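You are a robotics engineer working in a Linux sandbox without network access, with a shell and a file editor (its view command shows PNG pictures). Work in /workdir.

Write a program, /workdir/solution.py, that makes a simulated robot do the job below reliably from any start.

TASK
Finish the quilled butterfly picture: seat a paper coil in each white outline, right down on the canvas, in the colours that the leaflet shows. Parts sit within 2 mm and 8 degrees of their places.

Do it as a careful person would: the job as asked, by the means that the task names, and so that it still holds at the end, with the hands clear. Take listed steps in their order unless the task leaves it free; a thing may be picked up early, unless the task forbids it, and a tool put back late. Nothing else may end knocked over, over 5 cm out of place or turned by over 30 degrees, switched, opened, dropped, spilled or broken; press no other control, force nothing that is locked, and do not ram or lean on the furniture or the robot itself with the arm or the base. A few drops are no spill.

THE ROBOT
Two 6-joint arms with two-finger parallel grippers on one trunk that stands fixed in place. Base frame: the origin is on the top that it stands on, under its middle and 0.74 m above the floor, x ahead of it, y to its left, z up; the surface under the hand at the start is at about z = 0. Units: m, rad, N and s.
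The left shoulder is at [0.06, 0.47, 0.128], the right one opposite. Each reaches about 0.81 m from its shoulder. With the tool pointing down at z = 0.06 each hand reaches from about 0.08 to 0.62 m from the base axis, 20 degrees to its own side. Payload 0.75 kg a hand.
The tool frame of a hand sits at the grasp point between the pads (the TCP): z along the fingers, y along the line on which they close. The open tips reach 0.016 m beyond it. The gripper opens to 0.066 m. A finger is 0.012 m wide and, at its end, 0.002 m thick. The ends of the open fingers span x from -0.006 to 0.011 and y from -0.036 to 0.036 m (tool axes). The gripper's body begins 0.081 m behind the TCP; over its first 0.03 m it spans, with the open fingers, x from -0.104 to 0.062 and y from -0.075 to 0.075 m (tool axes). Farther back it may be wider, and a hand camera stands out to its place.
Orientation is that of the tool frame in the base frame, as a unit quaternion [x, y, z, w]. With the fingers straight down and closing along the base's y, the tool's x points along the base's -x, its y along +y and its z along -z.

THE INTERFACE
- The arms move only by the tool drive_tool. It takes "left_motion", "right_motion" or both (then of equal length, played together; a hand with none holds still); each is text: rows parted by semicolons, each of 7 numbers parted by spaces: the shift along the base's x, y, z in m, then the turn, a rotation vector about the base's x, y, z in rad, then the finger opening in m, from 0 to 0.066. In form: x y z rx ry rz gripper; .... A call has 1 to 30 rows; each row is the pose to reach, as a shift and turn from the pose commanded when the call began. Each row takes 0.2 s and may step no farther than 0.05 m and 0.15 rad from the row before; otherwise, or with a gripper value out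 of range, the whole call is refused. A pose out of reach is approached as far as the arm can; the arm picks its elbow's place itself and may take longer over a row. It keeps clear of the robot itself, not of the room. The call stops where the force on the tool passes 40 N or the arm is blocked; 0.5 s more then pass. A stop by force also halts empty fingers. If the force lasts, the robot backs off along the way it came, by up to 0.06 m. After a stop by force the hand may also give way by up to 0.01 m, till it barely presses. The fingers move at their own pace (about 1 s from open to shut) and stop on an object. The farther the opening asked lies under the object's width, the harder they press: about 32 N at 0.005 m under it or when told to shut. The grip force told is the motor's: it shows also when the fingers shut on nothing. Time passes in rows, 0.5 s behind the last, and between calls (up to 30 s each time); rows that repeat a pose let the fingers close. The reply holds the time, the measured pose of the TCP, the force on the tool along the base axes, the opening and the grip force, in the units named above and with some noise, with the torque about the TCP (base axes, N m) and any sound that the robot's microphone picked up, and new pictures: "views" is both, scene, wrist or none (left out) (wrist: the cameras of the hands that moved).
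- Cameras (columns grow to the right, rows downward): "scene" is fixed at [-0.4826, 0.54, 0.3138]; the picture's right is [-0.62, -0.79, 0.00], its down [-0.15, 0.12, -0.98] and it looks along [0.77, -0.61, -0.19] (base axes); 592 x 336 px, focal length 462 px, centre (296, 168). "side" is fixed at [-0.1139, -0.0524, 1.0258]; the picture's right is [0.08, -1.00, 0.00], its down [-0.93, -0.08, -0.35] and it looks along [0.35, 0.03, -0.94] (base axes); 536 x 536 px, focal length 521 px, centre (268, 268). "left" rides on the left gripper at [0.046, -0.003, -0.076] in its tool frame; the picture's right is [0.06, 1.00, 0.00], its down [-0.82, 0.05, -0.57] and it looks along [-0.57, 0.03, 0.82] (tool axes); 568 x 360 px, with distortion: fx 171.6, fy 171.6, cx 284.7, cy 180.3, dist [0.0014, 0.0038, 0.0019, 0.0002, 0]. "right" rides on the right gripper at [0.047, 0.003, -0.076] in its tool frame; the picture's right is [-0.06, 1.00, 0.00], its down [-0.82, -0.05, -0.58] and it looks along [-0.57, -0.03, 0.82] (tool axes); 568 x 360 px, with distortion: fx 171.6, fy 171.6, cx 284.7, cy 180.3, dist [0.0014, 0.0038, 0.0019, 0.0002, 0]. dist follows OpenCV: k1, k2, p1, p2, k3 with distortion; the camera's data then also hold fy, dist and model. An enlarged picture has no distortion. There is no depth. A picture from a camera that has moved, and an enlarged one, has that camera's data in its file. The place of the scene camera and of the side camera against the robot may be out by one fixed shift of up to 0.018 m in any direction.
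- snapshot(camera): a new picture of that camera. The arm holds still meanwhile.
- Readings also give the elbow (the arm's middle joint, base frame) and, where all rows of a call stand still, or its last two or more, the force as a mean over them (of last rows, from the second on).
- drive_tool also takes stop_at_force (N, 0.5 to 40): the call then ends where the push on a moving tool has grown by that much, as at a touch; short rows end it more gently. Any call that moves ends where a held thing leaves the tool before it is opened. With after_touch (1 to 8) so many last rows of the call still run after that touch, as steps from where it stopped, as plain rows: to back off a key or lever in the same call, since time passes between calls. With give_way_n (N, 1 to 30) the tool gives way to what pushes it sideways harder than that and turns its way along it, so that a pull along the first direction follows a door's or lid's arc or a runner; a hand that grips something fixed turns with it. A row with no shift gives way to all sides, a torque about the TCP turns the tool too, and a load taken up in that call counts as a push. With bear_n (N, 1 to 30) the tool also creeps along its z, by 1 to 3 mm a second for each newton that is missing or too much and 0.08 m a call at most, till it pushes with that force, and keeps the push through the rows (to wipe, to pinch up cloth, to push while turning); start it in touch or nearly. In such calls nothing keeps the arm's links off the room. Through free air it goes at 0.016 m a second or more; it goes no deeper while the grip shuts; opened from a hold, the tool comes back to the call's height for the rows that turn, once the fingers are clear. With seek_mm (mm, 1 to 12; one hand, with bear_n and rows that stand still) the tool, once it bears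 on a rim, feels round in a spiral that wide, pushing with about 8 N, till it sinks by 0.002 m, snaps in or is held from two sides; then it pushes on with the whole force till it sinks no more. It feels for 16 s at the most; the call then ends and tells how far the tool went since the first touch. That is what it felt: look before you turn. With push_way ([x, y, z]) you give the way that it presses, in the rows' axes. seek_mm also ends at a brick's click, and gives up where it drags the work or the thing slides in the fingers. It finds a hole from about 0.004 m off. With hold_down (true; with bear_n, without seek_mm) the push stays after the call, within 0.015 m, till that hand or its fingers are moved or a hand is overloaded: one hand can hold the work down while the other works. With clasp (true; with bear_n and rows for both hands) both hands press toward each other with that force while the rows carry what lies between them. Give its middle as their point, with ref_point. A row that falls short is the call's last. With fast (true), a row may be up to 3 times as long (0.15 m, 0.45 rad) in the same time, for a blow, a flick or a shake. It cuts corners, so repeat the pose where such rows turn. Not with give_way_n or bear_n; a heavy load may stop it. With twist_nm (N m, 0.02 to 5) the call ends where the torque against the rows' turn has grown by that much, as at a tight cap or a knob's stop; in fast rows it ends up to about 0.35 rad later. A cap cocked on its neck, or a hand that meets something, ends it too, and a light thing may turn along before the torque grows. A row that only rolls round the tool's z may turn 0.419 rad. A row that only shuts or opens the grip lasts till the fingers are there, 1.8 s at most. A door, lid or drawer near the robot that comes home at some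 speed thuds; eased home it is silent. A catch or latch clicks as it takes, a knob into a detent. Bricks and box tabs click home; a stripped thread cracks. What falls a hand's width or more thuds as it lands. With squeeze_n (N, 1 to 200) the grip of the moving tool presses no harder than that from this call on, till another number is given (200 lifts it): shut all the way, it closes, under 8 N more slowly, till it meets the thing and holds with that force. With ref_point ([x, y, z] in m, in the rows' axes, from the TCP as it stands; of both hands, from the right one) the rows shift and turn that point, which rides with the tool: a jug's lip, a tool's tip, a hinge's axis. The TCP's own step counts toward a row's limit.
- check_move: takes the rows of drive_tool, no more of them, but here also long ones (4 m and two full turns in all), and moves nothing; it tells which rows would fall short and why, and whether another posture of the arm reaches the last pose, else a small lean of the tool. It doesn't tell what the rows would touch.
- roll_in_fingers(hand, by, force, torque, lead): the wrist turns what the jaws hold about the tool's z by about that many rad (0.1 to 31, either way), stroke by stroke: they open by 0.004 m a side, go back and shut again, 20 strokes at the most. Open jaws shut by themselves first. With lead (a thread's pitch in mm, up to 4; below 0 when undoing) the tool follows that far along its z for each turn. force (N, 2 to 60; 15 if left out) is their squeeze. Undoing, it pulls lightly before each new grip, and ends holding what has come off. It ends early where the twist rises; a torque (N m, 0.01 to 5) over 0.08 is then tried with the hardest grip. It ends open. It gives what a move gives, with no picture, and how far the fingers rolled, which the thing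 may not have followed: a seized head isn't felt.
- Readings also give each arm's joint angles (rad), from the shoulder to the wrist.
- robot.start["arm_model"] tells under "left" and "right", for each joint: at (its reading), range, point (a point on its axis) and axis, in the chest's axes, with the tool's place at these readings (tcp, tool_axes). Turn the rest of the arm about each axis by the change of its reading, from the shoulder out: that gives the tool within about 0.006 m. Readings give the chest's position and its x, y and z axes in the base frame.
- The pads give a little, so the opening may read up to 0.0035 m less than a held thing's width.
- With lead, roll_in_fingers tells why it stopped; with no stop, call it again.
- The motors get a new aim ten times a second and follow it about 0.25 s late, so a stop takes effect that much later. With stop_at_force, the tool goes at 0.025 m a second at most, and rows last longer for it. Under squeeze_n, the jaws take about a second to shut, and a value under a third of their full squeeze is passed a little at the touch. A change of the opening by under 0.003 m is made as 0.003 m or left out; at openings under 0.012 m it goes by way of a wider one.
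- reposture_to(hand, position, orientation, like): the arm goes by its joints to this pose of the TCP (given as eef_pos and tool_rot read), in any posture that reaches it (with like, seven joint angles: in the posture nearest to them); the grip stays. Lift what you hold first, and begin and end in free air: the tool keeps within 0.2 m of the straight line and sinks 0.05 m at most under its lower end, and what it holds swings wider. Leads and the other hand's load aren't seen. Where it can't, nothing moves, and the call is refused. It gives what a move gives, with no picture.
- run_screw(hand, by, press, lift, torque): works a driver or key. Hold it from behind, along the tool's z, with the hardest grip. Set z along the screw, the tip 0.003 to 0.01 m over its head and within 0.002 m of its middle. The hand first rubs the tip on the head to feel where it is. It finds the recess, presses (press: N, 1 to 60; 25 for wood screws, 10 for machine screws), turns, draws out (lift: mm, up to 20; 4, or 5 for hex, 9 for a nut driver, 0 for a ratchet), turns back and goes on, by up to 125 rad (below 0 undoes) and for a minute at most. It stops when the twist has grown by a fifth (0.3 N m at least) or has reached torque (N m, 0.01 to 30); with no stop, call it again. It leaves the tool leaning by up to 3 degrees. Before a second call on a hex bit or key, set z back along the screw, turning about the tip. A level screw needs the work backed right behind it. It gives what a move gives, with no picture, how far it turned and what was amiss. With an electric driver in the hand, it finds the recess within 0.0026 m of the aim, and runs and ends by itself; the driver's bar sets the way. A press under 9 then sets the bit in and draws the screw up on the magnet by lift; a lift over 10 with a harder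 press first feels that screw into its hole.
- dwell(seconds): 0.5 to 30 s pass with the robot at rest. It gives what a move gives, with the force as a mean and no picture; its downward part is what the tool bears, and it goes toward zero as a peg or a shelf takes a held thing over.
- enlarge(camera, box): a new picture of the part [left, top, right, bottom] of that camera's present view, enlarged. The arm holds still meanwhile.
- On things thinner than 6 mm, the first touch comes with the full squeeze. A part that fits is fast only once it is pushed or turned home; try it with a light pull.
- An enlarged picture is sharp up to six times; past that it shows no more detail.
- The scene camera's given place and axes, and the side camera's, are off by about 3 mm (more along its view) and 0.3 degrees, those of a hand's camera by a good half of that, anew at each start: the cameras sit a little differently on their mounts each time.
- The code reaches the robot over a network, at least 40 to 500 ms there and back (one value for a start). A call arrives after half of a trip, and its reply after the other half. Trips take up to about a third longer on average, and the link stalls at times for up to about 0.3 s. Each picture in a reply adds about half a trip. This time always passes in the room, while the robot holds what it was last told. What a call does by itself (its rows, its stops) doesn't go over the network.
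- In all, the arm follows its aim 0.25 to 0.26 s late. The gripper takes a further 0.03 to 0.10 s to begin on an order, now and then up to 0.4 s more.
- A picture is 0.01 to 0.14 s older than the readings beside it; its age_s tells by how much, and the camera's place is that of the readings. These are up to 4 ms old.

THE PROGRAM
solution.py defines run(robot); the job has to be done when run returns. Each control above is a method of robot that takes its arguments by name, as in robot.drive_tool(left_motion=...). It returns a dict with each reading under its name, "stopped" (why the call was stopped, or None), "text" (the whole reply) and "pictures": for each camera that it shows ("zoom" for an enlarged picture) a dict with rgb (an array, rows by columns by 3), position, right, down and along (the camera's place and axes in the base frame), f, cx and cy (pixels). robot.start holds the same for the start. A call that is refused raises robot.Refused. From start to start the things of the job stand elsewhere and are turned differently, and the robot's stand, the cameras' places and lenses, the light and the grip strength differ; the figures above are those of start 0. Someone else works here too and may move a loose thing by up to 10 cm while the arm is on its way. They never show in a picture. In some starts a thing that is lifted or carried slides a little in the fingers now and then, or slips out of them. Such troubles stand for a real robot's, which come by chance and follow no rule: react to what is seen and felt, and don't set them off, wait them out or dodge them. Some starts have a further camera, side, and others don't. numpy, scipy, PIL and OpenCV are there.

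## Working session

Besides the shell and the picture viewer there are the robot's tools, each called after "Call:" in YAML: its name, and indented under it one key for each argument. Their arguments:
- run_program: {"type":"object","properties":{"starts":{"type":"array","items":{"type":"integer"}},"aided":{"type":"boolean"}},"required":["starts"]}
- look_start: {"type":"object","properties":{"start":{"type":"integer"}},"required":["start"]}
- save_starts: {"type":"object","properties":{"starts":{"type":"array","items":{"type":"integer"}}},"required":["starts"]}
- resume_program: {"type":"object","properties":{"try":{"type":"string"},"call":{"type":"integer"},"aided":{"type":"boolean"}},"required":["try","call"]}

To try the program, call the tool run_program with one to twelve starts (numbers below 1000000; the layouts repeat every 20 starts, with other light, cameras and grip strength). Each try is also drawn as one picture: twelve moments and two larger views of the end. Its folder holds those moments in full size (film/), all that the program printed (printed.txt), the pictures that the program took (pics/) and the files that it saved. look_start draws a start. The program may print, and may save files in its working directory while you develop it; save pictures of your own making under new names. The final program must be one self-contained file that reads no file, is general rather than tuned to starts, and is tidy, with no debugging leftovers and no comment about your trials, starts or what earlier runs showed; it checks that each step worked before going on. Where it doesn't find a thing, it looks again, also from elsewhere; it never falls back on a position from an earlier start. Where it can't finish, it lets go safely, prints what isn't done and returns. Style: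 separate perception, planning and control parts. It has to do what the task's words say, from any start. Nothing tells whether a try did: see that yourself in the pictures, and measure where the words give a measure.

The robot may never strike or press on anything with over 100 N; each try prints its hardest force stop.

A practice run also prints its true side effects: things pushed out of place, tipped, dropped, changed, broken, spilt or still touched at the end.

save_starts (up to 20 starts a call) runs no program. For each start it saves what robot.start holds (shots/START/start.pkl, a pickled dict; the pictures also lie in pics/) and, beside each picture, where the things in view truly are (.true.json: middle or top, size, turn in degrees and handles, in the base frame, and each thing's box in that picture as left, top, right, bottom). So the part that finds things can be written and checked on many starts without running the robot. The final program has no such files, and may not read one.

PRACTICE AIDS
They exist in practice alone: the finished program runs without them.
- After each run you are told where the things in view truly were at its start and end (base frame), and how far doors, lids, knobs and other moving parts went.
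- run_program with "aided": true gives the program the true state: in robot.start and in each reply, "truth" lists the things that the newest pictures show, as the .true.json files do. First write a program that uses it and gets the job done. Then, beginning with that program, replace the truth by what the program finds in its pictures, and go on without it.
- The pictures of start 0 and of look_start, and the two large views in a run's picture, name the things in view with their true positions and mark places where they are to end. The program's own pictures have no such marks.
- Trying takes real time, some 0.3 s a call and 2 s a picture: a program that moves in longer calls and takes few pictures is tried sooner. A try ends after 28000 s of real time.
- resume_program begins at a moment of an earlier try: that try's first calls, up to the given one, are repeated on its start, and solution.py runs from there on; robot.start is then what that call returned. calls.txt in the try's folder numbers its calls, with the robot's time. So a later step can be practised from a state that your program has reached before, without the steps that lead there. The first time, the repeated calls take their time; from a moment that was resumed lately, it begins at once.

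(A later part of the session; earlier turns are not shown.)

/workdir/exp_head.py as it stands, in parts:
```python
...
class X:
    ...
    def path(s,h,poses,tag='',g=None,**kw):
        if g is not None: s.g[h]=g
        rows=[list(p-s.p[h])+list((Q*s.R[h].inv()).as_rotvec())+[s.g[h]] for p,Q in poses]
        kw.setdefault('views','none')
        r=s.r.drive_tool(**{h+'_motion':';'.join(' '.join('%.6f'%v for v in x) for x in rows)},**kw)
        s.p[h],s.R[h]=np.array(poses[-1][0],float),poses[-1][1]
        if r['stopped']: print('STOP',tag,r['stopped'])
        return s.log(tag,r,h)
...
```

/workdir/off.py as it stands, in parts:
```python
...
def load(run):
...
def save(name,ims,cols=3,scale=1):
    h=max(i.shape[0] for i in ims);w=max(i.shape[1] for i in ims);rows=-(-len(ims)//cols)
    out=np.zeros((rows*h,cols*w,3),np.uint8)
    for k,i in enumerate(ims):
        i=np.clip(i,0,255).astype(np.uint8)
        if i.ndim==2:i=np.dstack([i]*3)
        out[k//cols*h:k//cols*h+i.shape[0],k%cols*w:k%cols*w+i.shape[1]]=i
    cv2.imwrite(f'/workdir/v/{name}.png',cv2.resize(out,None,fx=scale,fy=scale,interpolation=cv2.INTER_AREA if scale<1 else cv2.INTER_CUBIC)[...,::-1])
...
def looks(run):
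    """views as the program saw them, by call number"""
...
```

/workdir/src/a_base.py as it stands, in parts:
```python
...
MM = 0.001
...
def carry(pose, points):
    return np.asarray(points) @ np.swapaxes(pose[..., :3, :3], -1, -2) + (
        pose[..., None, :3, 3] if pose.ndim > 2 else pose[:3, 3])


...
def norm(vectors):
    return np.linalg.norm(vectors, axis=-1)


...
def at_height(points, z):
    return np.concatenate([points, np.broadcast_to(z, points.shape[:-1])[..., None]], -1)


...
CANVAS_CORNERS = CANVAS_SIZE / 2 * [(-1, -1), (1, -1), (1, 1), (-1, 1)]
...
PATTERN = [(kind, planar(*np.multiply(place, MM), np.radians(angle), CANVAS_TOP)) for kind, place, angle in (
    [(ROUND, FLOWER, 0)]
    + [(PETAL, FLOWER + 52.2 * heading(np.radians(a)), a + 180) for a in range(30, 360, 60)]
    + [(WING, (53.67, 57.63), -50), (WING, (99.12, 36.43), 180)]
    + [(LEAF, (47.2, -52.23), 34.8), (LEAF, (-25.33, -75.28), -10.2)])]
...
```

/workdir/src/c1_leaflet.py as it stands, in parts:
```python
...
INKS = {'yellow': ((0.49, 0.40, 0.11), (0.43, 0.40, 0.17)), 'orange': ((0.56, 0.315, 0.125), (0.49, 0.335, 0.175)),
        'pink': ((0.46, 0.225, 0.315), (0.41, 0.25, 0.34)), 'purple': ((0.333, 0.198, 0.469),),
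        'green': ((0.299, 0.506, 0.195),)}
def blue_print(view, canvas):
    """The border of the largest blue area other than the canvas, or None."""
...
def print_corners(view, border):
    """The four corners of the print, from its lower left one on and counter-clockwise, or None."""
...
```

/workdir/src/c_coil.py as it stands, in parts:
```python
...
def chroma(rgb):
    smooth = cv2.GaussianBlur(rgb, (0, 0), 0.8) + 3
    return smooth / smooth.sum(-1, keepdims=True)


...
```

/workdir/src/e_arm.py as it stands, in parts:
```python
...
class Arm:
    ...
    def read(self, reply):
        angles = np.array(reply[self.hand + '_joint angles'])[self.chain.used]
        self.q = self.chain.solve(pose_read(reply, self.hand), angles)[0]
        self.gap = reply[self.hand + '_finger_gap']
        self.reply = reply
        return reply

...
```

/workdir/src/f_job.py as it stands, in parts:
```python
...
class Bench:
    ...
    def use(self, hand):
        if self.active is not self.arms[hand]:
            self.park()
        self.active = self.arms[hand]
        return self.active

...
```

```bash
cd /workdir; cat src/f_job.py
```

```text
# ======================================================================================================
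# Control: both arms, and looking round
# ======================================================================================================

SIDES = {'left': 1, 'right': -1}
# Distance, turn toward the arm's own side and lean of the views on which an arm is calibrated.
CALIBRATION_VIEWS = ((0.3, 0.0, 0.0), (0.2, -0.9, 0.0), (0.17, -2.0, 0.0), (0.17, -1.4, 0.45), (0.17, -0.3, 0.4),
                     (0.16, 0.8, 0.0))


class Unfinished(Exception):
    """The job cannot go on."""


def hand_for(point):
    return 'left' if point[1] > 0 else 'right'


class Bench:
    """Moves the arms about the table, one at a time, and finds out what stands where."""
    MOST_SEARCH_VIEWS = 200

    def __init__(self, robot):
        start = robot.start
        self.calibration = Calibration(
            {hand: Chain(start, hand) for hand in HANDS},
            {hand: inverse(pose_read(start, hand)) @ camera_pose(start['pictures'][hand]) for hand in HANDS},
            {hand: Exposure(start['pictures'][hand]) for hand in HANDS})
        # The hands whose cameras can tell colours, with the less overexposed one first.
        hands = sorted(HANDS, key=lambda hand: self.calibration.exposures[hand].excess)
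        self.eyes = [hand for hand in hands if not self.calibration.exposures[hand].dazzled] or hands
        self.scene = Scene(self.calibration)
        self.space = Space(self.scene, self.calibration)
        self.arms = {hand: Arm(robot, hand, self.calibration) for hand in HANDS}
        self.active = None
        self.views_left = self.MOST_SEARCH_VIEWS

    def rest(self, arm):
        return arm.chain.solve(hand_pose(np.array([0.28, 0.42 * SIDES[arm.hand], 0.21]), 0.0))[0]

    def clear_the_middle(self):
        for arm in self.arms.values():
            arm.reposture(self.rest(arm))

    def park(self):
        if self.active:
            self.travel(self.active, self.rest(self.active), FULL_OPENING)
        self.active = None

    def use(self, hand):
        if self.active is not self.arms[hand]:
            self.park()
        self.active = self.arms[hand]
        return self.active

    def travel(self, arm, q, opening=None, spare=None):
        """Takes the arm to the true posture by a clear way, and tells whether it got there."""
        way = self.space.route(arm.hand, arm.q + arm.offsets, q, arm.opening, spare)
        if way is None:
            return False
        return arm.follow(way - arm.offsets, opening=opening)

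    def look_at(self, hand, point, distance, width, yaw=None, lean=0.0):
        """A view of the point from that distance, or None if the hand cannot get to one."""
        arm, point = self.use(hand), np.array(point, float)
        for q in self.space.viewpoints(hand, point, distance, yaw, lean, near=arm.q)[:2]:
            if self.travel(arm, q, FULL_OPENING):
                return arm.look(point, width)
        return None

    def find_canvas(self):
        """Looks along the middle of the table until most of the pattern is in one view."""
        for hand, x in ((hand, x) for x in (0.26, 0.18, 0.36) for hand in self.eyes):
            point = np.array([x, 0.0, CANVAS_TOP])
            for _ in range(2):
                view = self.look_at(hand, point, 0.35, 0.6, 0.0)
                fit = view and sight_canvas(view, None)
                if not fit:
                    break
                if fit.share > 0.93 and view.shows(carry(fit.pose, at_height(WALLS.points, WALL_TOP))).mean() > 0.7:
                    self.calibration.add(view, fit)
                    return
                point = carry(fit.pose, (0.0, 0.0, CANVAS_TOP))
        raise Unfinished('the canvas was not found')

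    def find_leaflet(self):
        """Reads the colours off the leaflet behind the canvas, and gives the view that showed it."""
        for hand, distance in ((hand, distance) for distance in (0.5, 0.56) for hand in self.eyes):
            if not self.calibration.sightings[hand]:
                self.sight(hand, *CALIBRATION_VIEWS[0])
            point = self.calibration.canvas[:3, 3] + (0.31, 0.03, 0.12)
            for _ in range(3):
                view = self.look_at(hand, point, distance, 0.9, -0.5 * SIDES[hand], 0.7)
                border = blue_print(view, self.calibration.canvas) if view else None
                if border is None:
                    break
                reading = read_leaflet(view, border)
                if reading:
                    self.scene.leaflet = reading[0]
                    for outline, colour in zip(self.scene.outlines, reading[1]):
                        outline.colour = colour
                    return view
                point = view.cast((border.min(0) + border.max(0)) / 2, point[2])
        raise Unfinished('the leaflet could not be read')

    def sight(self, hand, distance, turn, lean):
        """Adds a view of the canvas to the calibration, and tells whether it was a good one."""
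        point = self.calibration.canvas[:3, 3] + (0.0, 0.02 * SIDES[hand], CANVAS_TOP)
        view = self.look_at(hand, point, distance, 1.55 * distance, turn * SIDES[hand], lean)
        fit = view and sight_canvas(view, self.calibration.canvas)
        if not fit or fit.share < (0.6 if view.dazzled else 0.9):
            return False
        self.calibration.add(view, fit)
        return True

    def calibrate(self, hand):
        good = 0
        for stance in 2 * CALIBRATION_VIEWS:
            good += self.sight(hand, *stance)
            if good == len(CALIBRATION_VIEWS):
                break
        if good < 3:
            raise Unfinished('the %s arm could not be calibrated' % hand)

    def survey(self, hand):
        """Views of the hand's half of the table."""
        views = [self.look_at(hand, (x, y * SIDES[hand], 0.0), 0.32, 0.66, 0.0)
                 for x, y in ((0.42, 0.25), (0.28, 0.25), (0.14, 0.25), (0.0, 0.2))]
        return [view for view in views if view]

    def prepare(self):
        """Finds the canvas, reads the leaflet, calibrates both arms and looks for the coils."""
        self.clear_the_middle()
        self.find_canvas()
        leaflet_view, views = self.find_leaflet(), []
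        for hand in sorted(HANDS, key=lambda hand: hand != leaflet_view.hand):
            self.calibrate(hand)
            view = self.calibration.renew(leaflet_view)
            self.scene.leaflet = fit_leaflet(view, print_corners(view, blue_print(view, self.calibration.canvas)))
            views += self.survey(hand) if hand in self.eyes else []
        for view in views:
            self.scene.update(self.calibration.renew(view))

    def close_up(self, point, lean=0.45):
        """A close view of the point, by the hand in use if it can get a good one; else None."""
        first = self.active.hand if self.active else hand_for(point)
        hands = sorted(HANDS, key=lambda hand: (hand not in self.eyes, hand != first))
        return next(filter(None, (self.look_at(hand, point, 0.16, 0.2, lean=lean) for hand in hands)), None)

    def find_again(self, coil):
        """Updates a loose coil from a close view, and tells whether it is there."""
        view = self.close_up(coil.middle)
        return view is not None and self.scene.locate(view, coil)

    def examine(self, stray):
        STAT.append('x')  #D
        self.views_left -= 2
        views = [self.close_up(stray.middle, lean) for lean in (-0.1, 0.6)]
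        if not (all(views) and self.scene.take_in(stray, *views)):
            self.scene.dismissed.append(stray)

    def overview(self, point, turn, across):
        """A wide view of the point: by the hand on its side or, across the table, by the other one from afar."""
        own = hand_for(point)
        hand = min(self.eyes, key=lambda hand: (hand == own) == across)
        if hand == own:
            return self.look_at(hand, point, 0.28, 0.5, turn * SIDES[own])
        views = (self.look_at(hand, point, distance, 0.5, (turn + np.pi / 2) * SIDES[own]) for distance in (0.68, 0.52))
        return next(filter(None, views), None)

    def look_round(self, point, turn=0.0, across=False):
        """Takes in what lies round the point."""
        view = self.overview((*point[:2], 0.0), turn, across)
        if view:
            self.scene.update(view)
            for stray in sorted(self.scene.strays(view), key=lambda stray: norm(stray.middle[:2] - point[:2])):
                if any(outline.takes(stray) for outline in self.scene.lacking()):
                    self.examine(stray)

    def search(self, near=None):
        """Looks again, first round the point and then everywhere, until a coil is known for each open outline."""
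        stops = []
        if near is not None:
            stops += [(near + (shift, 0.0, 0.0), 0.0, False) for shift in (0.0, -0.1, 0.1)]
        for turn, across in ((-0.6, False), (0.5, False), (0.0, True)):
            stops += [((x, y * side, 0.0), turn, across) for side in (1, -1) for y in (0.12, 0.38)
                      for x in (0.0, 0.13, 0.26, 0.39, 0.52)]
        for place, turn, across in stops:
            if self.scene.lacking() and self.views_left > 0 and self.scene.is_on_table(place):
                STAT.append('s')  #D
                self.views_left -= 1
                self.look_round(place, turn, across)

    def recheck(self):
        """Looks closely at each loose coil, and forgets those that aren't there."""
        for coil in self.scene.loose():
            if not self.find_again(coil):
                self.scene.lose(coil)
```

```bash
cd /workdir; cat > /tmp/a7.py <<'EOF'
exec(open('/workdir/off.py').read())
def ncall(): return 0
def note(*a,**k): pass
STAT=[]
rows=[]
for d in sorted(glob.glob('runs/03[4-9]*')+glob.glob('runs/04[0-8]*')+['runs/050_start2271']):
    if not os.path.exists(d+'/log.pkl'): continue
    try: L,cal,V=looks(d[5:])
    except Exception as e: continue
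    for n,v in V.items():
        if v.width>.8 and n<30:
            b=blue_print(v,v.canvas);c=None if b is None else print_corners(v,b)
            if c is None: continue
            H=cv2.getPerspectiveTransform(np.float32(CANVAS_CORNERS),c);sh=chroma(v.rgb);S=[]
            for (kind,pose) in PATTERN:
                px=cv2.perspectiveTransform(carry(pose,at_height(0.3*kind.body.points,0.))[None,:,:2],H).astype(np.float32)
                S.append(np.median(cv2.remap(sh,px[...,0],px[...,1],1)[0],0))
            rows.append((d[5:],np.array(S)))
    del L,V
pickle.dump(rows,open('/tmp/shares.pkl','wb'))
import matplotlib; matplotlib.use('Agg'); import matplotlib.pyplot as plt
A=np.array([r[1] for r in rows]);plt.figure(figsize=(9,7))
for i,c in enumerate(['y','pink','purple','purple','pink','pink','purple','orange','orange','green','green']):
    plt.scatter(A[:,i,0],A[:,i,1],c=c,s=8)
for k,v in INKS.items():
    for s in v: plt.scatter(s[0],s[1],c='k',marker='x')
plt.axis('equal');plt.grid();plt.savefig('v/shares.png')
EOF
OMP_NUM_THREADS=1 timeout 560 python3 /tmp/a7.py
```

```text
Traceback (most recent call last):
  File "/tmp/a7.py", line 21, in <module>
    import matplotlib; matplotlib.use('Agg'); import matplotlib.pyplot as plt
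    ^^^^^^^^^^^^^^^^^
ModuleNotFoundError: No module named 'matplotlib'
```

```bash
cd /workdir; cat > /tmp/a8.py <<'EOF'
import pickle,numpy as np
rows=pickle.load(open('/tmp/shares.pkl','rb'))
np.set_printoptions(precision=3,suppress=True,linewidth=160)
A=np.array([r[1] for r in rows])
Y=A[:,0];O=A[:,7:9].reshape(-1,3)
print('yellow by g/r');o=np.argsort(Y[:,1]/Y[:,0]);
for i in list(o[:6])+list(o[-6:]): print(rows[i][0],Y[i],Y[i,1]/Y[i,0])
print('orange by g/r');o=np.argsort(O[:,1]/O[:,0]);
for i in list(o[:3])+list(o[-14:]): print(rows[i//2][0],O[i],O[i,1]/O[i,0])
def margins(INKS):
    T=['yellow','pink','purple','purple','pink','pink','purple','orange','orange','green','green'];M=[];W=[]
    for n,S in rows:
        m=[]
        for s,t in zip(S,T):
            D={k:min(np.linalg.norm(s-np.array(x)) for x in v) for k,v in INKS.items()}
            m.append(min(x for k,x in D.items() if k!=t)-D[t]);W.append(D[t])
        M.append(m)
    M=np.array(M);return M.min(0),np.sort(M.min(1))[:6],max(W)
INKS = {'yellow': ((0.49, 0.40, 0.11), (0.43, 0.40, 0.17)), 'orange': ((0.56, 0.315, 0.125), (0.49, 0.335, 0.175)),
        'pink': ((0.46, 0.225, 0.315), (0.41, 0.25, 0.34)), 'purple': ((0.333, 0.198, 0.469),),
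        'green': ((0.299, 0.506, 0.195),)}
print(margins(INKS))
for extra in [(0.48,0.36,0.16),(0.47,0.355,0.175),(0.465,0.36,0.175)]:
    I=dict(INKS);I['orange']=INKS['orange']+(extra,);print(extra,margins(I))
EOF
python3 /tmp/a8.py
```

```text
yellow by g/r
037_start13002 [0.506 0.4   0.094] 0.7912352
034_start53 [0.505 0.402 0.092] 0.79539794
047_start500006 [0.5   0.399 0.102] 0.7984882
045_start620039 [0.504 0.403 0.092] 0.79910666
036_start6019 [0.498 0.398 0.104] 0.79946077
048_start500006 [0.5   0.4   0.099] 0.79957366
037_start17010 [0.424 0.408 0.168] 0.96396583
045_start620031 [0.437 0.423 0.139] 0.96901155
034_start45 [0.419 0.408 0.173] 0.974219
037_start321005 [0.432 0.423 0.145] 0.9771275
037_start321005 [0.423 0.432 0.145] 1.0204375
045_start610019 [0.414 0.429 0.157] 1.0369489
orange by g/r
037_start13002 [0.574 0.312 0.113] 0.5445811
037_start13002 [0.573 0.314 0.114] 0.54727966
034_start53 [0.572 0.313 0.115] 0.54738086
037_start17010 [0.481 0.34  0.179] 0.70832187
045_start65 [0.47  0.335 0.196] 0.7115879
045_start620031 [0.48  0.349 0.17 ] 0.72720605
037_start321005 [0.475 0.347 0.178] 0.72965413
034_start45 [0.468 0.342 0.189] 0.73035914
045_start65 [0.457 0.338 0.204] 0.7403614
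034_start45 [0.463 0.345 0.192] 0.7445534
037_start321005 [0.466 0.347 0.187] 0.74524313
037_start321005 [0.468 0.357 0.175] 0.7624948
045_start610019 [0.464 0.357 0.179] 0.7681876
037_start321005 [0.462 0.36  0.179] 0.77849275
050_start2271 [0.478 0.375 0.146] 0.78384805
045_start610019 [0.455 0.358 0.187] 0.7859464
050_start2271 [0.467 0.379 0.155] 0.8114726
(array([ 0.036,  0.094,  0.03 ,  0.046,  0.103,  0.106,  0.058, -0.008, -0.005,  0.13 ,  0.151]), array([-0.008,  0.009,  0.015,  0.028,  0.031,  0.035]), np.float64(0.06517257965569384))
(0.48, 0.36, 0.16) (array([0.005, 0.094, 0.03 , 0.046, 0.103, 0.106, 0.058, 0.015, 0.025, 0.13 , 0.151]), array([0.005, 0.009, 0.014, 0.014, 0.015, 0.016]), np.float64(0.06517257965569384))
(0.47, 0.355, 0.175) (array([0.014, 0.094, 0.03 , 0.046, 0.103, 0.106, 0.058, 0.014, 0.01 , 0.13 , 0.151]), array([0.01 , 0.014, 0.017, 0.023, 0.023, 0.024]), np.float64(0.06517257965569384))
(0.465, 0.36, 0.175) (array([0.01 , 0.094, 0.03 , 0.046, 0.103, 0.106, 0.058, 0.018, 0.011, 0.13 , 0.151]), array([0.01 , 0.011, 0.012, 0.017, 0.018, 0.019]), np.float64(0.06517257965569384))
```

```bash
cd /workdir; cat > /tmp/a9.py <<'EOF'
exec(open('/workdir/off.py').read())
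def ncall(): return 0
def note(*a,**k): pass
STAT=[]
rows=[]
for d in sorted(glob.glob('runs/03[4-9]*')+glob.glob('runs/04[0-9]*')+glob.glob('runs/05[0-2]*')):
    if not os.path.exists(d+'/log.pkl'): continue
    try: L,cal,V=looks(d[5:])
    except Exception as e: continue
    for n,v in V.items():
        if v.width>.8 and n<30:
            b=blue_print(v,v.canvas);c=None if b is None else print_corners(v,b)
            if c is None: continue
            H=cv2.getPerspectiveTransform(c,np.float32([(0,200),(240,200),(240,0),(0,0)]))
            flat=cv2.warpPerspective(v.picture['rgb'],H,(240,200))
            H=cv2.getPerspectiveTransform(np.float32(CANVAS_CORNERS),c);raw=np.float32(v.picture['rgb']);S=[]
            for (kind,pose) in PATTERN:
                px=cv2.perspectiveTransform(carry(pose,at_height(0.3*kind.body.points,0.))[None,:,:2],H).astype(np.float32)
                S.append(np.median(cv2.remap(raw,px[...,0],px[...,1],1)[0],0))
            m=np.zeros(raw.shape[:2],np.uint8);cv2.fillConvexPoly(m,np.int32(c),1)
            rows.append((d[5:],np.array(S),np.median(raw[m>0],0),flat))
    del L,V
pickle.dump(rows,open('/tmp/inks.pkl','wb'))
save('inks',[r[3] for r in rows[::3]],8,0.7)
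EOF
OMP_NUM_THREADS=1 timeout 570 python3 /tmp/a9.py; grep -n "class Exposure" -A40 src/*.py
```

```text
src/b_see.py:12:class Exposure:
src/b_see.py-13-    """How a hand camera renders light, judged from a picture whose brightest quarter is the table and whose darkest
src/b_see.py-14-    is the fingers. The gains undo its tint and dimness. If it is dazzled, it shows shapes but no true colours."""
src/b_see.py-15-    FINGER_GREY = np.array([0.36, 0.33, 0.31])
src/b_see.py-16-
src/b_see.py-17-    def __init__(self, picture):
src/b_see.py-18-        pixels = picture['rgb'].reshape(-1, 3)
src/b_see.py-19-        dark, bright = np.percentile(pixels[:, 1], (25, 75))
src/b_see.py-20-        self.excess, self.dazzled = max(bright - 170, 0), bright > 205
src/b_see.py-21-        self.gains = np.full(3, max(100 / bright, 1.0))
src/b_see.py-22-        self.balance(pixels[pixels[:, 1] <= dark].mean(0), self.FINGER_GREY)
src/b_see.py-23-
src/b_see.py-24-    def balance(self, seen, known):
src/b_see.py-25-        """Sets the gains so that the colour seen gets the known shares of red, green and blue."""
src/b_see.py-26-        gains = known / seen
src/b_see.py-27-        self.gains = gains * self.gains.mean() / gains.mean()
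src/b_see.py-28-
src/b_see.py-29-
src/b_see.py-30-class View:
src/b_see.py-31-    """An enlarged picture of a hand camera, with the calibrated poses of that camera and of its tool."""
src/b_see.py-32-
src/b_see.py-33-    def __init__(self, picture, exposure, hand, q, camera, tool, opening):
src/b_see.py-34-        self.rgb = (picture['rgb'] * exposure.gains).astype(np.float32)
src/b_see.py-35-        self.dazzled = exposure.dazzled
src/b_see.py-36-        self.focal = float(picture['f'])
src/b_see.py-37-        self.centre = np.array([picture['cx'], picture['cy']], float) - 0.5
src/b_see.py-38-        self.picture, self.hand, self.q, self.camera, self.tool, self.opening = picture, hand, q, camera, tool, opening
src/b_see.py-39-        self.eye = camera[:3, 3]
src/b_see.py-40-        self.fingers = self.shadow([carry(tool, finger_corners(side, opening)) for side in (-1, 1)], 1.5 * MM)
src/b_see.py-41-
src/b_see.py-42-    def project(self, points):
src/b_see.py-43-        local = (points - self.eye) @ self.camera[:3, :3]
src/b_see.py-44-        return self.centre + self.focal * local[..., :2] / np.maximum(local[..., 2:], 1e-3)
src/b_see.py-45-
src/b_see.py-46-    def cast(self, pixels, z):
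src/b_see.py-47-        """Where the rays through the pixels meet the level plane at that height."""
src/b_see.py-48-        rays = at_height((pixels - self.centre) / self.focal, 1.0) @ self.camera[:3, :3].T
src/b_see.py-49-        return self.eye + rays * (z - self.eye[2]) / np.minimum(rays[..., 2:], -1e-3)
src/b_see.py-50-
src/b_see.py-51-    def pixel_size(self, point):
src/b_see.py-52-        """The length that one pixel covers at that point."""
```

View /workdir/v/inks.png

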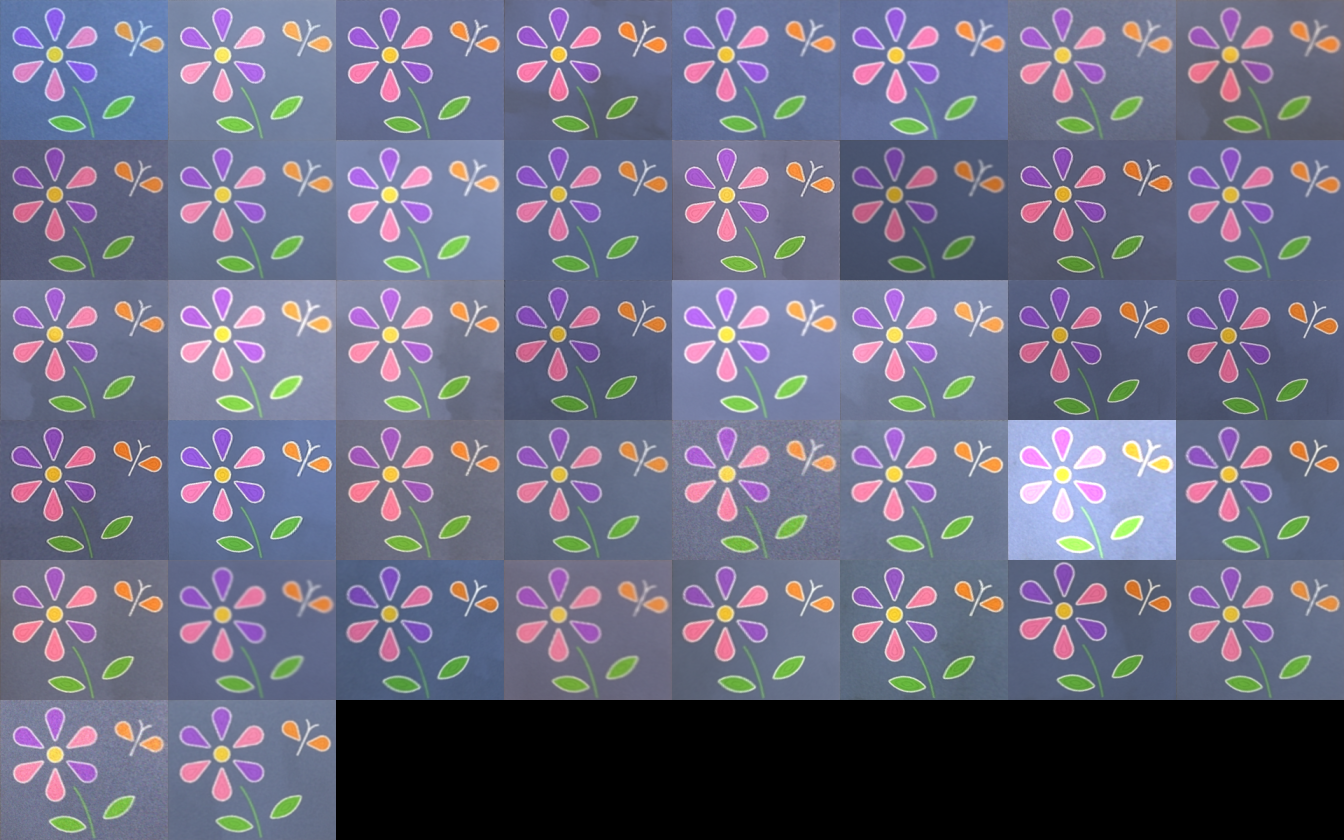

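```bash
cd /workdir; cat > /tmp/a10.py <<'EOF'
import pickle,numpy as np
rows=pickle.load(open('/tmp/inks.pkl','rb'))
np.set_printoptions(precision=2,suppress=True,linewidth=170)
T=['yellow','pink','purple','purple','pink','pink','purple','orange','orange','green','green']
A=np.array([r[1] for r in rows]);B=np.array([r[2] for r in rows]);print(len(A))
R=A/B[:,None]
for name in dict.fromkeys(T):
    idx=[i for i,t in enumerate(T) if t==name]
    r=np.where(A[:,idx]<235,R[:,idx],np.nan).reshape(-1,3)
    print(name,np.nanmedian(r,0),np.nanpercentile(r,1,0),np.nanpercentile(r,99,0))
print(np.percentile(B,(0,10,50,90,100),0))
EOF
python3 /tmp/a10.py
```

```text
124
yellow [2.46 1.78 0.37] [2.15 1.67 0.28] [2.61 1.88 0.59]
pink [2.48 1.11 1.17] [2.1  1.02 1.09] [2.7  1.22 1.28]
purple [1.48 0.77 1.43] [1.38 0.7  1.34] [1.59 0.84 1.56]
orange [2.51 1.28 0.41] [1.65 1.17 0.29] [2.73 1.39 0.81]
green [1.03 1.59 0.46] [0.94 1.47 0.4 ] [1.11 1.69 0.5 ]
[[ 72.   81.  106. ]
 [ 85.   93.3 119.3]
 [101.5 110.  140. ]
 [121.7 131.4 159.7]
 [192.  208.  255. ]]
```

```bash
cd /workdir; cat >> /tmp/a10.py <<'EOF'
INKS={'yellow':(2.46,1.78,0.37),'orange':(2.5,1.28,0.41),'pink':(2.48,1.11,1.17),'purple':(1.48,0.77,1.43),'green':(1.03,1.59,0.46)}
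out=[]
for (n,S,b,_) in rows:
    m=[];w=[]
    for s,t in zip(S,T):
        D={k:np.linalg.norm((s-np.minimum(b*v,255))/b) for k,v in INKS.items()}
        m.append(min(x for k,x in D.items() if k!=t)-D[t]);w.append(D[t])
    out.append((min(m),int(np.argmin(m)),max(w),int(np.argmax(w)),n,b,S[np.argmax(w)]))
for o in sorted(out,key=lambda o:o[0])[:12]: print('%.2f %d %.2f %d'%o[:4],*o[4:])
print()
for o in sorted(out,key=lambda o:-o[2])[:12]: print('%.2f %d %.2f %d'%o[:4],*o[4:])
EOF
python3 /tmp/a10.py | tail -26
```

```text
 [192.  208.  255. ]]
-0.43 8 0.74 8 051_start69 [131. 133. 154.] [236.38 184.11 173.43]
-0.27 8 0.63 8 050_start69 [131. 133. 154.] [218.68 165.48 150.07]
-0.19 8 0.67 8 049_start69 [131. 133. 154.] [202.52 163.11 144.98]
-0.04 7 0.09 10 050_start620034 [192. 208. 255.] [212.33 255.   128.54]
0.06 7 0.13 7 050_start620034 [168. 184. 232.] [255.   222.09  70.89]
0.11 7 0.08 7 050_start2271 [139. 165. 216.] [255.   223.98  84.88]
0.17 8 0.29 8 048_start500006 [ 82.  90. 118.] [225.62 128.69  49.41]
0.21 0 0.27 0 045_start65 [119. 128. 157.] [240.88 218.25  93.39]
0.23 7 0.19 7 045_start610019 [129. 133. 164.] [254.59 186.8   90.83]
0.24 8 0.23 8 047_start500006 [ 82.  90. 118.] [221.83 124.54  47.34]
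0.25 8 0.22 4 035_start59 [ 96. 101. 129.] [217.12 108.59 145.54]
0.25 0 0.28 0 049_start62 [ 75. 115. 200.] [164.62 195.98  78.52]

-0.43 8 0.74 8 051_start69 [131. 133. 154.] [236.38 184.11 173.43]
-0.19 8 0.67 8 049_start69 [131. 133. 154.] [202.52 163.11 144.98]
-0.27 8 0.63 8 050_start69 [131. 133. 154.] [218.68 165.48 150.07]
0.26 8 0.32 0 034_start43 [100. 109. 140.] [219.94 196.69  78.1 ]
0.25 0 0.31 0 051_start64 [109. 107. 128.] [229.   189.08  73.17]
0.17 8 0.29 8 048_start500006 [ 82.  90. 118.] [225.62 128.69  49.41]
0.26 8 0.29 1 047_start500006 [ 76.  83. 109.] [207.24  99.23 140.7 ]
0.25 0 0.28 0 049_start62 [ 75. 115. 200.] [164.62 195.98  78.52]
0.29 0 0.28 0 035_start54 [114. 124. 155.] [240.96 222.22  95.54]
0.21 0 0.27 0 045_start65 [119. 128. 157.] [240.88 218.25  93.39]
0.44 8 0.26 5 052_start620034 [ 85.  96. 121.] [229.75 113.38 154.94]
0.43 0 0.24 4 050_start620034 [ 89. 100. 126.] [237.84 118.47 161.86]
```

```bash
cd /workdir; cat inj_cam.py; cat >> /tmp/a10.py <<'EOF'
print([ (o[4],round(o[0],2),round(o[2],2)) for o in out if o[4].endswith('start69')])
import cv2
cv2.imwrite('v/inks69.png',np.hstack([r[3] for r in rows if r[0].endswith('start69')])[...,::-1])
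EOF
python3 /tmp/a10.py | tail -1
```

```text
# ---- practice only: spoil one hand's pictures ----
_FAULTS = [('bright2', (2.0, 2.0, 2.0), 0, 0), ('bright3', (3.2, 3.2, 3.2), 0, 0), ('dark', (0.33, 0.33, 0.33), 0, 2.0),
           ('orange', (1.4, 1.0, 0.72), 0, 0), ('blue', (0.68, 1.0, 1.4), 0, 0), ('green', (0.85, 1.25, 0.85), 0, 0),
           ('blur', (1, 1, 1), 1.6, 0), ('grain', (1, 1, 1), 0, 8.0), ('bright1.6', (1.6, 1.6, 1.6), 0, 0), ('magenta', (1.2, 0.85, 1.2), 0, 0)]
_ONLY = None
class _Faulty:
    def __init__(s, robot):
        import os, re
        s._r = robot; s.start = robot.start; s.Refused = robot.Refused
        s.rng = np.random.default_rng()
        k = int(abs(robot.start['left_eef_pos'][0] * 1e4 + robot.start['right_eef_pos'][1] * 3e4))
        F = [f for f in _FAULTS if _ONLY is None or f[0] in _ONLY]
        s.fault, s.hand = F[_PICK(robot.start, len(F))], HANDS[_PICK(robot.start, 2, True)]
        STAT.append('FAULT %s %s' % (s.hand, s.fault[0]))
        s.spoil(robot.start['pictures'][s.hand])
    def spoil(s, p):
        _, gain, blur, grain = s.fault
        im = p['rgb'].astype(np.float32) * np.float32(gain)
        if blur: im = cv2.GaussianBlur(im, (0, 0), blur)
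        if grain: im = np.minimum(im, 255) + grain * (0.8 * s.rng.standard_normal(im.shape[:2])[..., None] + 0.6 * s.rng.standard_normal(im.shape))
        p['rgb'] = np.clip(np.round(im), 0, 255).astype(np.uint8)
    def __getattr__(s, name):
        f = getattr(s._r, name)
        def call(**kw):
            r = f(**kw)
            if name == 'enlarge' and kw['camera'] == s.hand: s.spoil(r['pictures']['zoom'])
            return r
        return call
_TABLE = {}
def _PICK(start, n, hand=False):
    key = '%.4f %.4f' % (start['left_eef_pos'][0], start['right_eef_pos'][1])
    import hashlib
    return int(hashlib.md5((key + str(hand)).encode()).hexdigest(), 16) % n
_run0 = run
def run(robot): _run0(_Faulty(robot))
[('049_start69', np.float64(-0.19), np.float64(0.67)), ('049_start69', np.float64(0.4), np.float64(0.11)), ('050_start69', np.float64(-0.27), np.float64(0.63)), ('050_start69', np.float64(0.41), np.float64(0.13)), ('051_start69', np.float64(-0.43), np.float64(0.74)), ('051_start69', np.float64(0.42), np.float64(0.1))]
```

View /workdir/v/inks69.png

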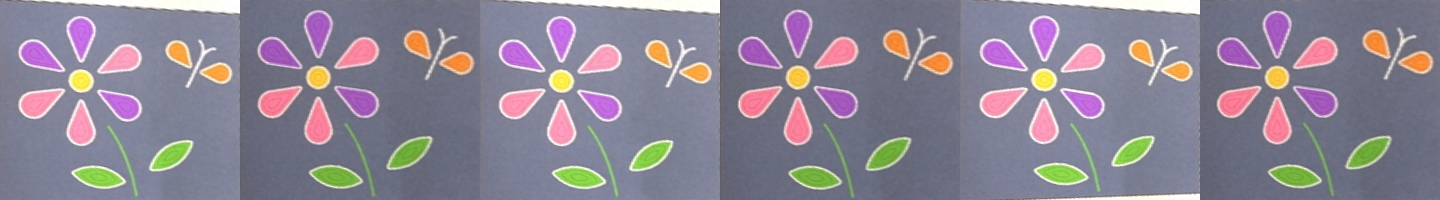

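```bash
cd /workdir; sed -n 1,175p src/a_base.py
```

```text
"""Seats the paper coils of a quilled butterfly picture in their outlines.

The hand cameras find the canvas, whose raised outlines also serve as the target on which both arms are
calibrated. The leaflet gives the colours. Each coil is taken by its upper half, measured in the fingers,
lined up over its outline and lowered into it. One that was moved or has slipped is looked for again, and
laid flat first if it has toppled. A last look at every outline checks the work.

Lengths are in metres and angles in radians. A pose is a 4 x 4 matrix.
"""
from contextlib import suppress
from dataclasses import dataclass, field, replace

import cv2
import numpy as np
from scipy.ndimage import map_coordinates
from scipy.optimize import least_squares, linear_sum_assignment
from scipy.spatial import ConvexHull
from scipy.spatial.transform import Rotation

MM = 0.001
HANDS = ('left', 'right')


# ======================================================================================================
# Geometry
# ======================================================================================================

def rigid(shift=(0.0, 0.0, 0.0), turn=(0.0, 0.0, 0.0)):
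    pose = np.eye(4)
    pose[:3, :3] = cv2.Rodrigues(np.array(turn, float))[0]
    pose[:3, 3] = shift
    return pose


def planar(x, y, yaw, z=0.0):
    return rigid((x, y, z), (0.0, 0.0, yaw))


def raised(pose, height):
    return rigid((0.0, 0.0, height)) @ pose


def nudged(pose, step, pivot):
    """The pose turned by step[3:] about the pivot and shifted by step[:3]."""
    return rigid(pivot + step[:3], step[3:]) @ rigid(-pivot) @ pose


def inverse(pose):
    return np.linalg.inv(pose)


def carry(pose, points):
    return np.asarray(points) @ np.swapaxes(pose[..., :3, :3], -1, -2) + (
        pose[..., None, :3, 3] if pose.ndim > 2 else pose[:3, 3])


def turn_of(pose):
    turns = pose[..., :3, :3]
    return Rotation.from_matrix(turns.reshape(-1, 3, 3)).as_rotvec().reshape(turns.shape[:-1])


def offset(pose, goal):
    """The shift and the turn, in the base axes, that lead from pose to goal."""
    turn = goal[..., :3, :3] @ np.swapaxes(pose[..., :3, :3], -1, -2)
    return np.concatenate([goal[..., :3, 3] - pose[..., :3, 3], turn_of(turn)], -1)


def yaw_of(pose):
    return np.arctan2(pose[1, 0], pose[0, 0])


def levelled(pose, z):
    return planar(*pose[:2, 3], yaw_of(pose), z)


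def tilt_of(pose):
    return np.arccos(np.clip(pose[2, 2], -1.0, 1.0))


def wrap(angle):
    return (angle + np.pi) % (2 * np.pi) - np.pi


def norm(vectors):
    return np.linalg.norm(vectors, axis=-1)


def unit(vectors):
    return vectors / np.maximum(norm(vectors), 1e-12)[..., None]


def heading(angle):
    return np.stack([np.cos(angle), np.sin(angle)], -1)


def at_height(points, z):
    return np.concatenate([points, np.broadcast_to(z, points.shape[:-1])[..., None]], -1)


def box_corners(xs, ys, zs):
    return np.array([(x, y, z) for x in xs for y in ys for z in zs], float)


@dataclass
class Prism:
    """An upright body: points of its contour, their outward normals, and the heights of foot and top."""
    points: np.ndarray
    normals: np.ndarray
    foot: float
    top: float

    def corners(self):
        return np.vstack([at_height(self.points, self.foot), at_height(self.points, self.top)])

    def facing(self, eye):
        return ((eye[:2] - self.points) * self.normals).sum(1) > 0

    def silhouette(self, eye):
        """The edge that bounds the body as seen from above, its foot in front and its top behind, with normals."""
        return at_height(self.points, np.where(self.facing(eye), self.foot, self.top)), at_height(self.normals, 0.0)


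class Wall(Prism):
    """A thin wall. Its sides may be as dark as the ground, so only the far edge of its top is trusted."""

    def silhouette(self, eye):
        behind = ~self.facing(eye)
        return at_height(self.points[behind], self.top), at_height(self.normals[behind], 0.0)


def round_contour(radius):
    normals = heading(np.linspace(0, 2 * np.pi, 48, endpoint=False))
    return radius * normals, normals


def drop_contour(radius, length, tip):
    """A teardrop whose round end lies about the origin and whose tip points along x."""
    flank = np.arccos((radius - tip) / length)
    back = heading(np.linspace(flank, 2 * np.pi - flank, 24))
    front = heading(np.linspace(-flank, flank, 5))
    arc, point = radius * back, tip * front + (length, 0.0)
    points = [arc, np.linspace(arc[-1], point[0], 14)[1:-1], point, np.linspace(point[-1], arc[0], 14)[1:-1]]
    return np.vstack(points), np.vstack([back, np.tile(back[-1], (12, 1)), front, np.tile(back[0], (12, 1))])


def lens_contour(half_width, half_length, tip):
    """A leaf shape about the origin with its tips along x."""
    bulge = half_width - tip
    radius = (half_length ** 2 + bulge ** 2) / (2 * bulge)
    span = np.arcsin(half_length / radius)
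    side = heading(np.pi / 2 + np.linspace(-span, span, 26)[1:-1])
    end = heading(np.linspace(np.pi / 2 + span, 3 * np.pi / 2 - span, 5))
    points = np.vstack([(radius + tip) * side - (0.0, radius - bulge), tip * end - (half_length, 0.0)])
    normals = np.vstack([side, end])
    return np.vstack([points, -points]), np.vstack([normals, -normals])


# ======================================================================================================
# The kit: shapes of the coils and the pattern of the outlines
# ======================================================================================================

COIL_HEIGHT = 15 * MM
# How much higher the middle of a coil is when it stands on its side.
STANDING_RISE = 2 * MM
CANVAS_SIZE = np.array([0.24, 0.20])
CANVAS_CORNERS = CANVAS_SIZE / 2 * [(-1, -1), (1, -1), (1, 1), (-1, 1)]
CANVAS_TOP = 16.8 * MM
WALL_TOP = 22 * MM
WALL_HEIGHT = WALL_TOP - CANVAS_TOP
WALL_THICKNESS = 1.06 * MM
FRAME_WIDTH = 17 * MM
FRAME_TOP = 12 * MM


@dataclass(eq=False)
```

```bash
cd /workdir; sed -n 175,260p src/a_base.py; grep -n "def table_grid" -A6 src/*.py
```

```text
@dataclass(eq=False)
class Kind:
    """A shape of coil. Its origin is the middle of its foot where it is widest.

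    Its equivalents are turns that leave the shape as it is; symmetry counts them, with 0 for any turn."""
    name: str
    contour: object
    coil_sizes: tuple
    wall_sizes: tuple
    symmetry: int
    spiral_phase: float

    def __post_init__(self):
        self.body = Prism(*self.contour(*np.multiply(self.coil_sizes, MM)), 0.0, COIL_HEIGHT)
        self.wall = self.contour(*np.multiply(self.wall_sizes, MM))
        self.width = 2 * self.coil_sizes[0] * MM
        self.centre = (self.body.points[:, 0].min() + self.body.points[:, 0].max()) / 2
        self.face = np.array([self.centre, 0.0, COIL_HEIGHT])
        count = self.symmetry or 8
        self.equivalents = np.array([planar(0, 0, 2 * np.pi * k / count) for k in range(count)])


ROUND = Kind('round', round_contour, (10.92,), (12.21,), 0, 0.0)
PETAL = Kind('petal', drop_contour, (12.95, 31.05, 1.6), (14.31, 31.24, 2.93), 1, 0.0)
WING = Kind('wing', drop_contour, (10.42, 19.75, 1.65), (11.77, 19.98, 2.94), 1, 0.02)
LEAF = Kind('leaf', lens_contour, (10.31, 24.6, 1.25), (11.69, 24.78, 2.52), 2, 0.108)
KINDS = (ROUND, PETAL, WING, LEAF)

# Kind, place (mm to the right of and above the middle of the canvas) and direction (degrees) of each outline.
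FLOWER = np.array([-42.4, 22.4])
PATTERN = [(kind, planar(*np.multiply(place, MM), np.radians(angle), CANVAS_TOP)) for kind, place, angle in (
    [(ROUND, FLOWER, 0)]
    + [(PETAL, FLOWER + 52.2 * heading(np.radians(a)), a + 180) for a in range(30, 360, 60)]
    + [(WING, (53.67, 57.63), -50), (WING, (99.12, 36.43), 180)]
    + [(LEAF, (47.2, -52.23), 34.8), (LEAF, (-25.33, -75.28), -10.2)])]


def wall_faces():
    """Both faces of all outline walls, in the frame of the canvas."""
    points = np.vstack([carry(pose, at_height(kind.wall[0], 0.0))[:, :2] for kind, pose in PATTERN])
    normals = np.vstack([kind.wall[1] @ pose[:2, :2].T for kind, pose in PATTERN])
    normals = np.vstack([normals, -normals])
    return Wall(np.vstack([points, points]) + normals * WALL_THICKNESS / 2, normals, CANVAS_TOP, WALL_TOP)


WALLS = wall_faces()
# The stem and the butterfly's body: raised lines that hold no coil.
TRIMMINGS = MM * np.vstack([np.linspace((-8, -30), (12, -90), 12), np.linspace((66, 20), (86, 72), 10)])

# The leaflet leans on its stand. Its origin is the middle of its foot, with x to its right and y away.
LEAFLET_CORNERS = np.array([(x, y, z) for x in (-0.21, 0.21)
                            for y, z in ((0, 0), (0.193, 0), (0.135, 0.265), (0.193, 0.265))])
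PRINT_POSE = rigid((-0.064, 0.075, 0.12), (1.058, 0.0, 0.0))
PRINT_SCALE = 1.09

# The back of the table, in the frame of the canvas: a row of other people's things, and the room's wall.
BACK_ROW = box_corners((-1.0, 1.0), (0.35, 1.0), (0.0, 0.09))
BACK_WALL = box_corners((-1.0, 1.0), (0.46, 1.0), (0.0, 1.0))
WORK_RADIUS = 0.6


# ======================================================================================================
# The robot's build
# ======================================================================================================

FULL_OPENING = 0.066
TIP_LENGTH = 0.016


def finger_corners(side, opening):
    """Corners of the hull of one finger, in the tool frame."""
    tip = box_corners((-0.005, 0.008), (0.0005, 0.003), (TIP_LENGTH,))
    root = box_corners((-0.024, 0.029), (0.0005, 0.036), (-0.058,))
    return (np.vstack([tip, root]) + (0.0, opening / 2, 0.0)) * (1, side, 1)


class Chain:
    """Kinematics of one arm. Joint angles and poses may come in batches."""

    def __init__(self, start, hand):
        model = start['arm_model'][hand]
        chest = np.array(start['chest position'])
        self.used = np.flatnonzero(norm(np.array(model['axis'])) > 0.5)
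        self.count = len(model['axis'])
        self.zero = np.array(model['at'])[self.used]
        self.limits = np.array(model['range'])[self.used]
src/b_see.py:144:def table_grid(low, high, cell, z):
src/b_see.py-145-    """Points of a level map whose rows run along y and whose columns run along x."""
src/b_see.py-146-    xs, ys = np.meshgrid(np.arange(low[0], high[0], cell), np.arange(low[1], high[1], cell))
src/b_see.py-147-    return at_height(np.stack([xs, ys], -1), z)
src/b_see.py-148-
src/b_see.py-149-
src/b_see.py-150-# ======================================================================================================
```

```bash
cd /workdir; cat > /tmp/a11.py <<'EOF'
exec(open('/workdir/off.py').read())
rows=pickle.load(open('/tmp/inks.pkl','rb'))
np.set_printoptions(precision=2,suppress=True,linewidth=170)
T=['yellow','pink','purple','purple','pink','pink','purple','orange','orange','green','green']
def shade(flat,pose,pts):
    p=carry(pose,at_height(pts,0.))[:,:2]*1000;px=np.float32(np.stack([p[:,0]+120,100-p[:,1]],-1))[None]
    return np.median(cv2.remap(np.float32(flat),px[...,0],px[...,1],1)[0],0)
for gap in (5,6):
    A=np.array([[shade(r[3],pose,0.3*k.body.points) for k,pose in PATTERN] for r in rows])
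    B=np.array([[shade(r[3],pose,k.wall[0]+gap*MM*k.wall[1]) for k,pose in PATTERN] for r in rows])
    R=A/B;I={}
    for name in dict.fromkeys(T):
        idx=[i for i,t in enumerate(T) if t==name]
        r=np.where(A[:,idx]<235,R[:,idx],np.nan).reshape(-1,3);I[name]=np.nanmedian(r,0)
        print(name,np.nanmedian(r,0),np.nanpercentile(r,2,0),np.nanpercentile(r,98,0))
    out=[]
    for r,S,G in zip(rows,A,B):
        m=[];w=[]
        for s,b,t in zip(S,G,T):
            D={k:np.linalg.norm((s-np.minimum(b*v,255))/b) for k,v in I.items()}
            m.append(min(x for k,x in D.items() if k!=t)-D[t]);w.append(D[t])
        out.append((min(m),int(np.argmin(m)),max(w),int(np.argmax(w)),r[0]))
    for o in sorted(out,key=lambda o:o[0])[:11]: print('%.2f %d %.2f %d'%o[:4],*o[4:])
    print()
    for o in sorted(out,key=lambda o:-o[2])[:7]: print('%.2f %d %.2f %d'%o[:4],*o[4:])
EOF
python3 /tmp/a11.py
```

```text
yellow [2.45 1.77 0.37] [2.11 1.72 0.29] [2.58 1.84 0.57]
pink [2.5  1.12 1.18] [2.1  1.06 1.13] [2.69 1.17 1.23]
purple [1.47 0.77 1.42] [1.42 0.73 1.37] [1.53 0.8  1.48]
orange [2.45 1.24 0.4 ] [1.62 1.2  0.31] [2.58 1.28 0.58]
green [1.08 1.64 0.47] [1.04 1.57 0.43] [1.12 1.7  0.5 ]
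-0.47 8 0.73 8 051_start69
-0.20 8 0.65 8 050_start69
-0.10 8 0.62 8 049_start69
-0.03 7 0.05 10 050_start620034
0.07 0 0.08 7 050_start620034
0.13 7 0.06 7 050_start2271
0.24 0 0.37 0 034_start43
0.24 0 0.26 0 045_start65
0.28 0 0.31 0 051_start64
0.29 0 0.25 0 035_start54
0.30 0 0.19 0 034_start45

-0.47 8 0.73 8 051_start69
-0.20 8 0.65 8 050_start69
-0.10 8 0.62 8 049_start69
0.24 0 0.37 0 034_start43
0.30 8 0.31 8 035_start59
0.28 0 0.31 0 051_start64
0.30 0 0.29 1 049_start62
yellow [2.44 1.76 0.37] [2.1  1.7  0.29] [2.58 1.84 0.57]
pink [2.51 1.12 1.17] [2.1  1.06 1.13] [2.69 1.17 1.22]
purple [1.47 0.77 1.42] [1.42 0.74 1.37] [1.53 0.8  1.47]
orange [2.45 1.24 0.4 ] [1.68 1.19 0.31] [2.58 1.28 0.58]
green [1.08 1.64 0.47] [1.04 1.58 0.43] [1.12 1.69 0.5 ]
-0.48 8 0.73 8 051_start69
-0.19 8 0.64 8 049_start69
-0.17 8 0.60 8 050_start69
-0.02 7 0.05 10 050_start620034
0.07 0 0.08 7 050_start620034
0.13 7 0.06 7 050_start2271
0.23 0 0.37 0 034_start43
0.24 0 0.26 0 045_start65
0.28 0 0.30 0 051_start64
0.28 0 0.25 0 035_start54
0.29 8 0.29 8 049_start62

-0.48 8 0.73 8 051_start69
-0.19 8 0.64 8 049_start69
-0.17 8 0.60 8 050_start69
0.23 0 0.37 0 034_start43
0.29 8 0.32 8 035_start59
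0.28 0 0.30 0 051_start64
0.33 8 0.30 8 034_start40
```

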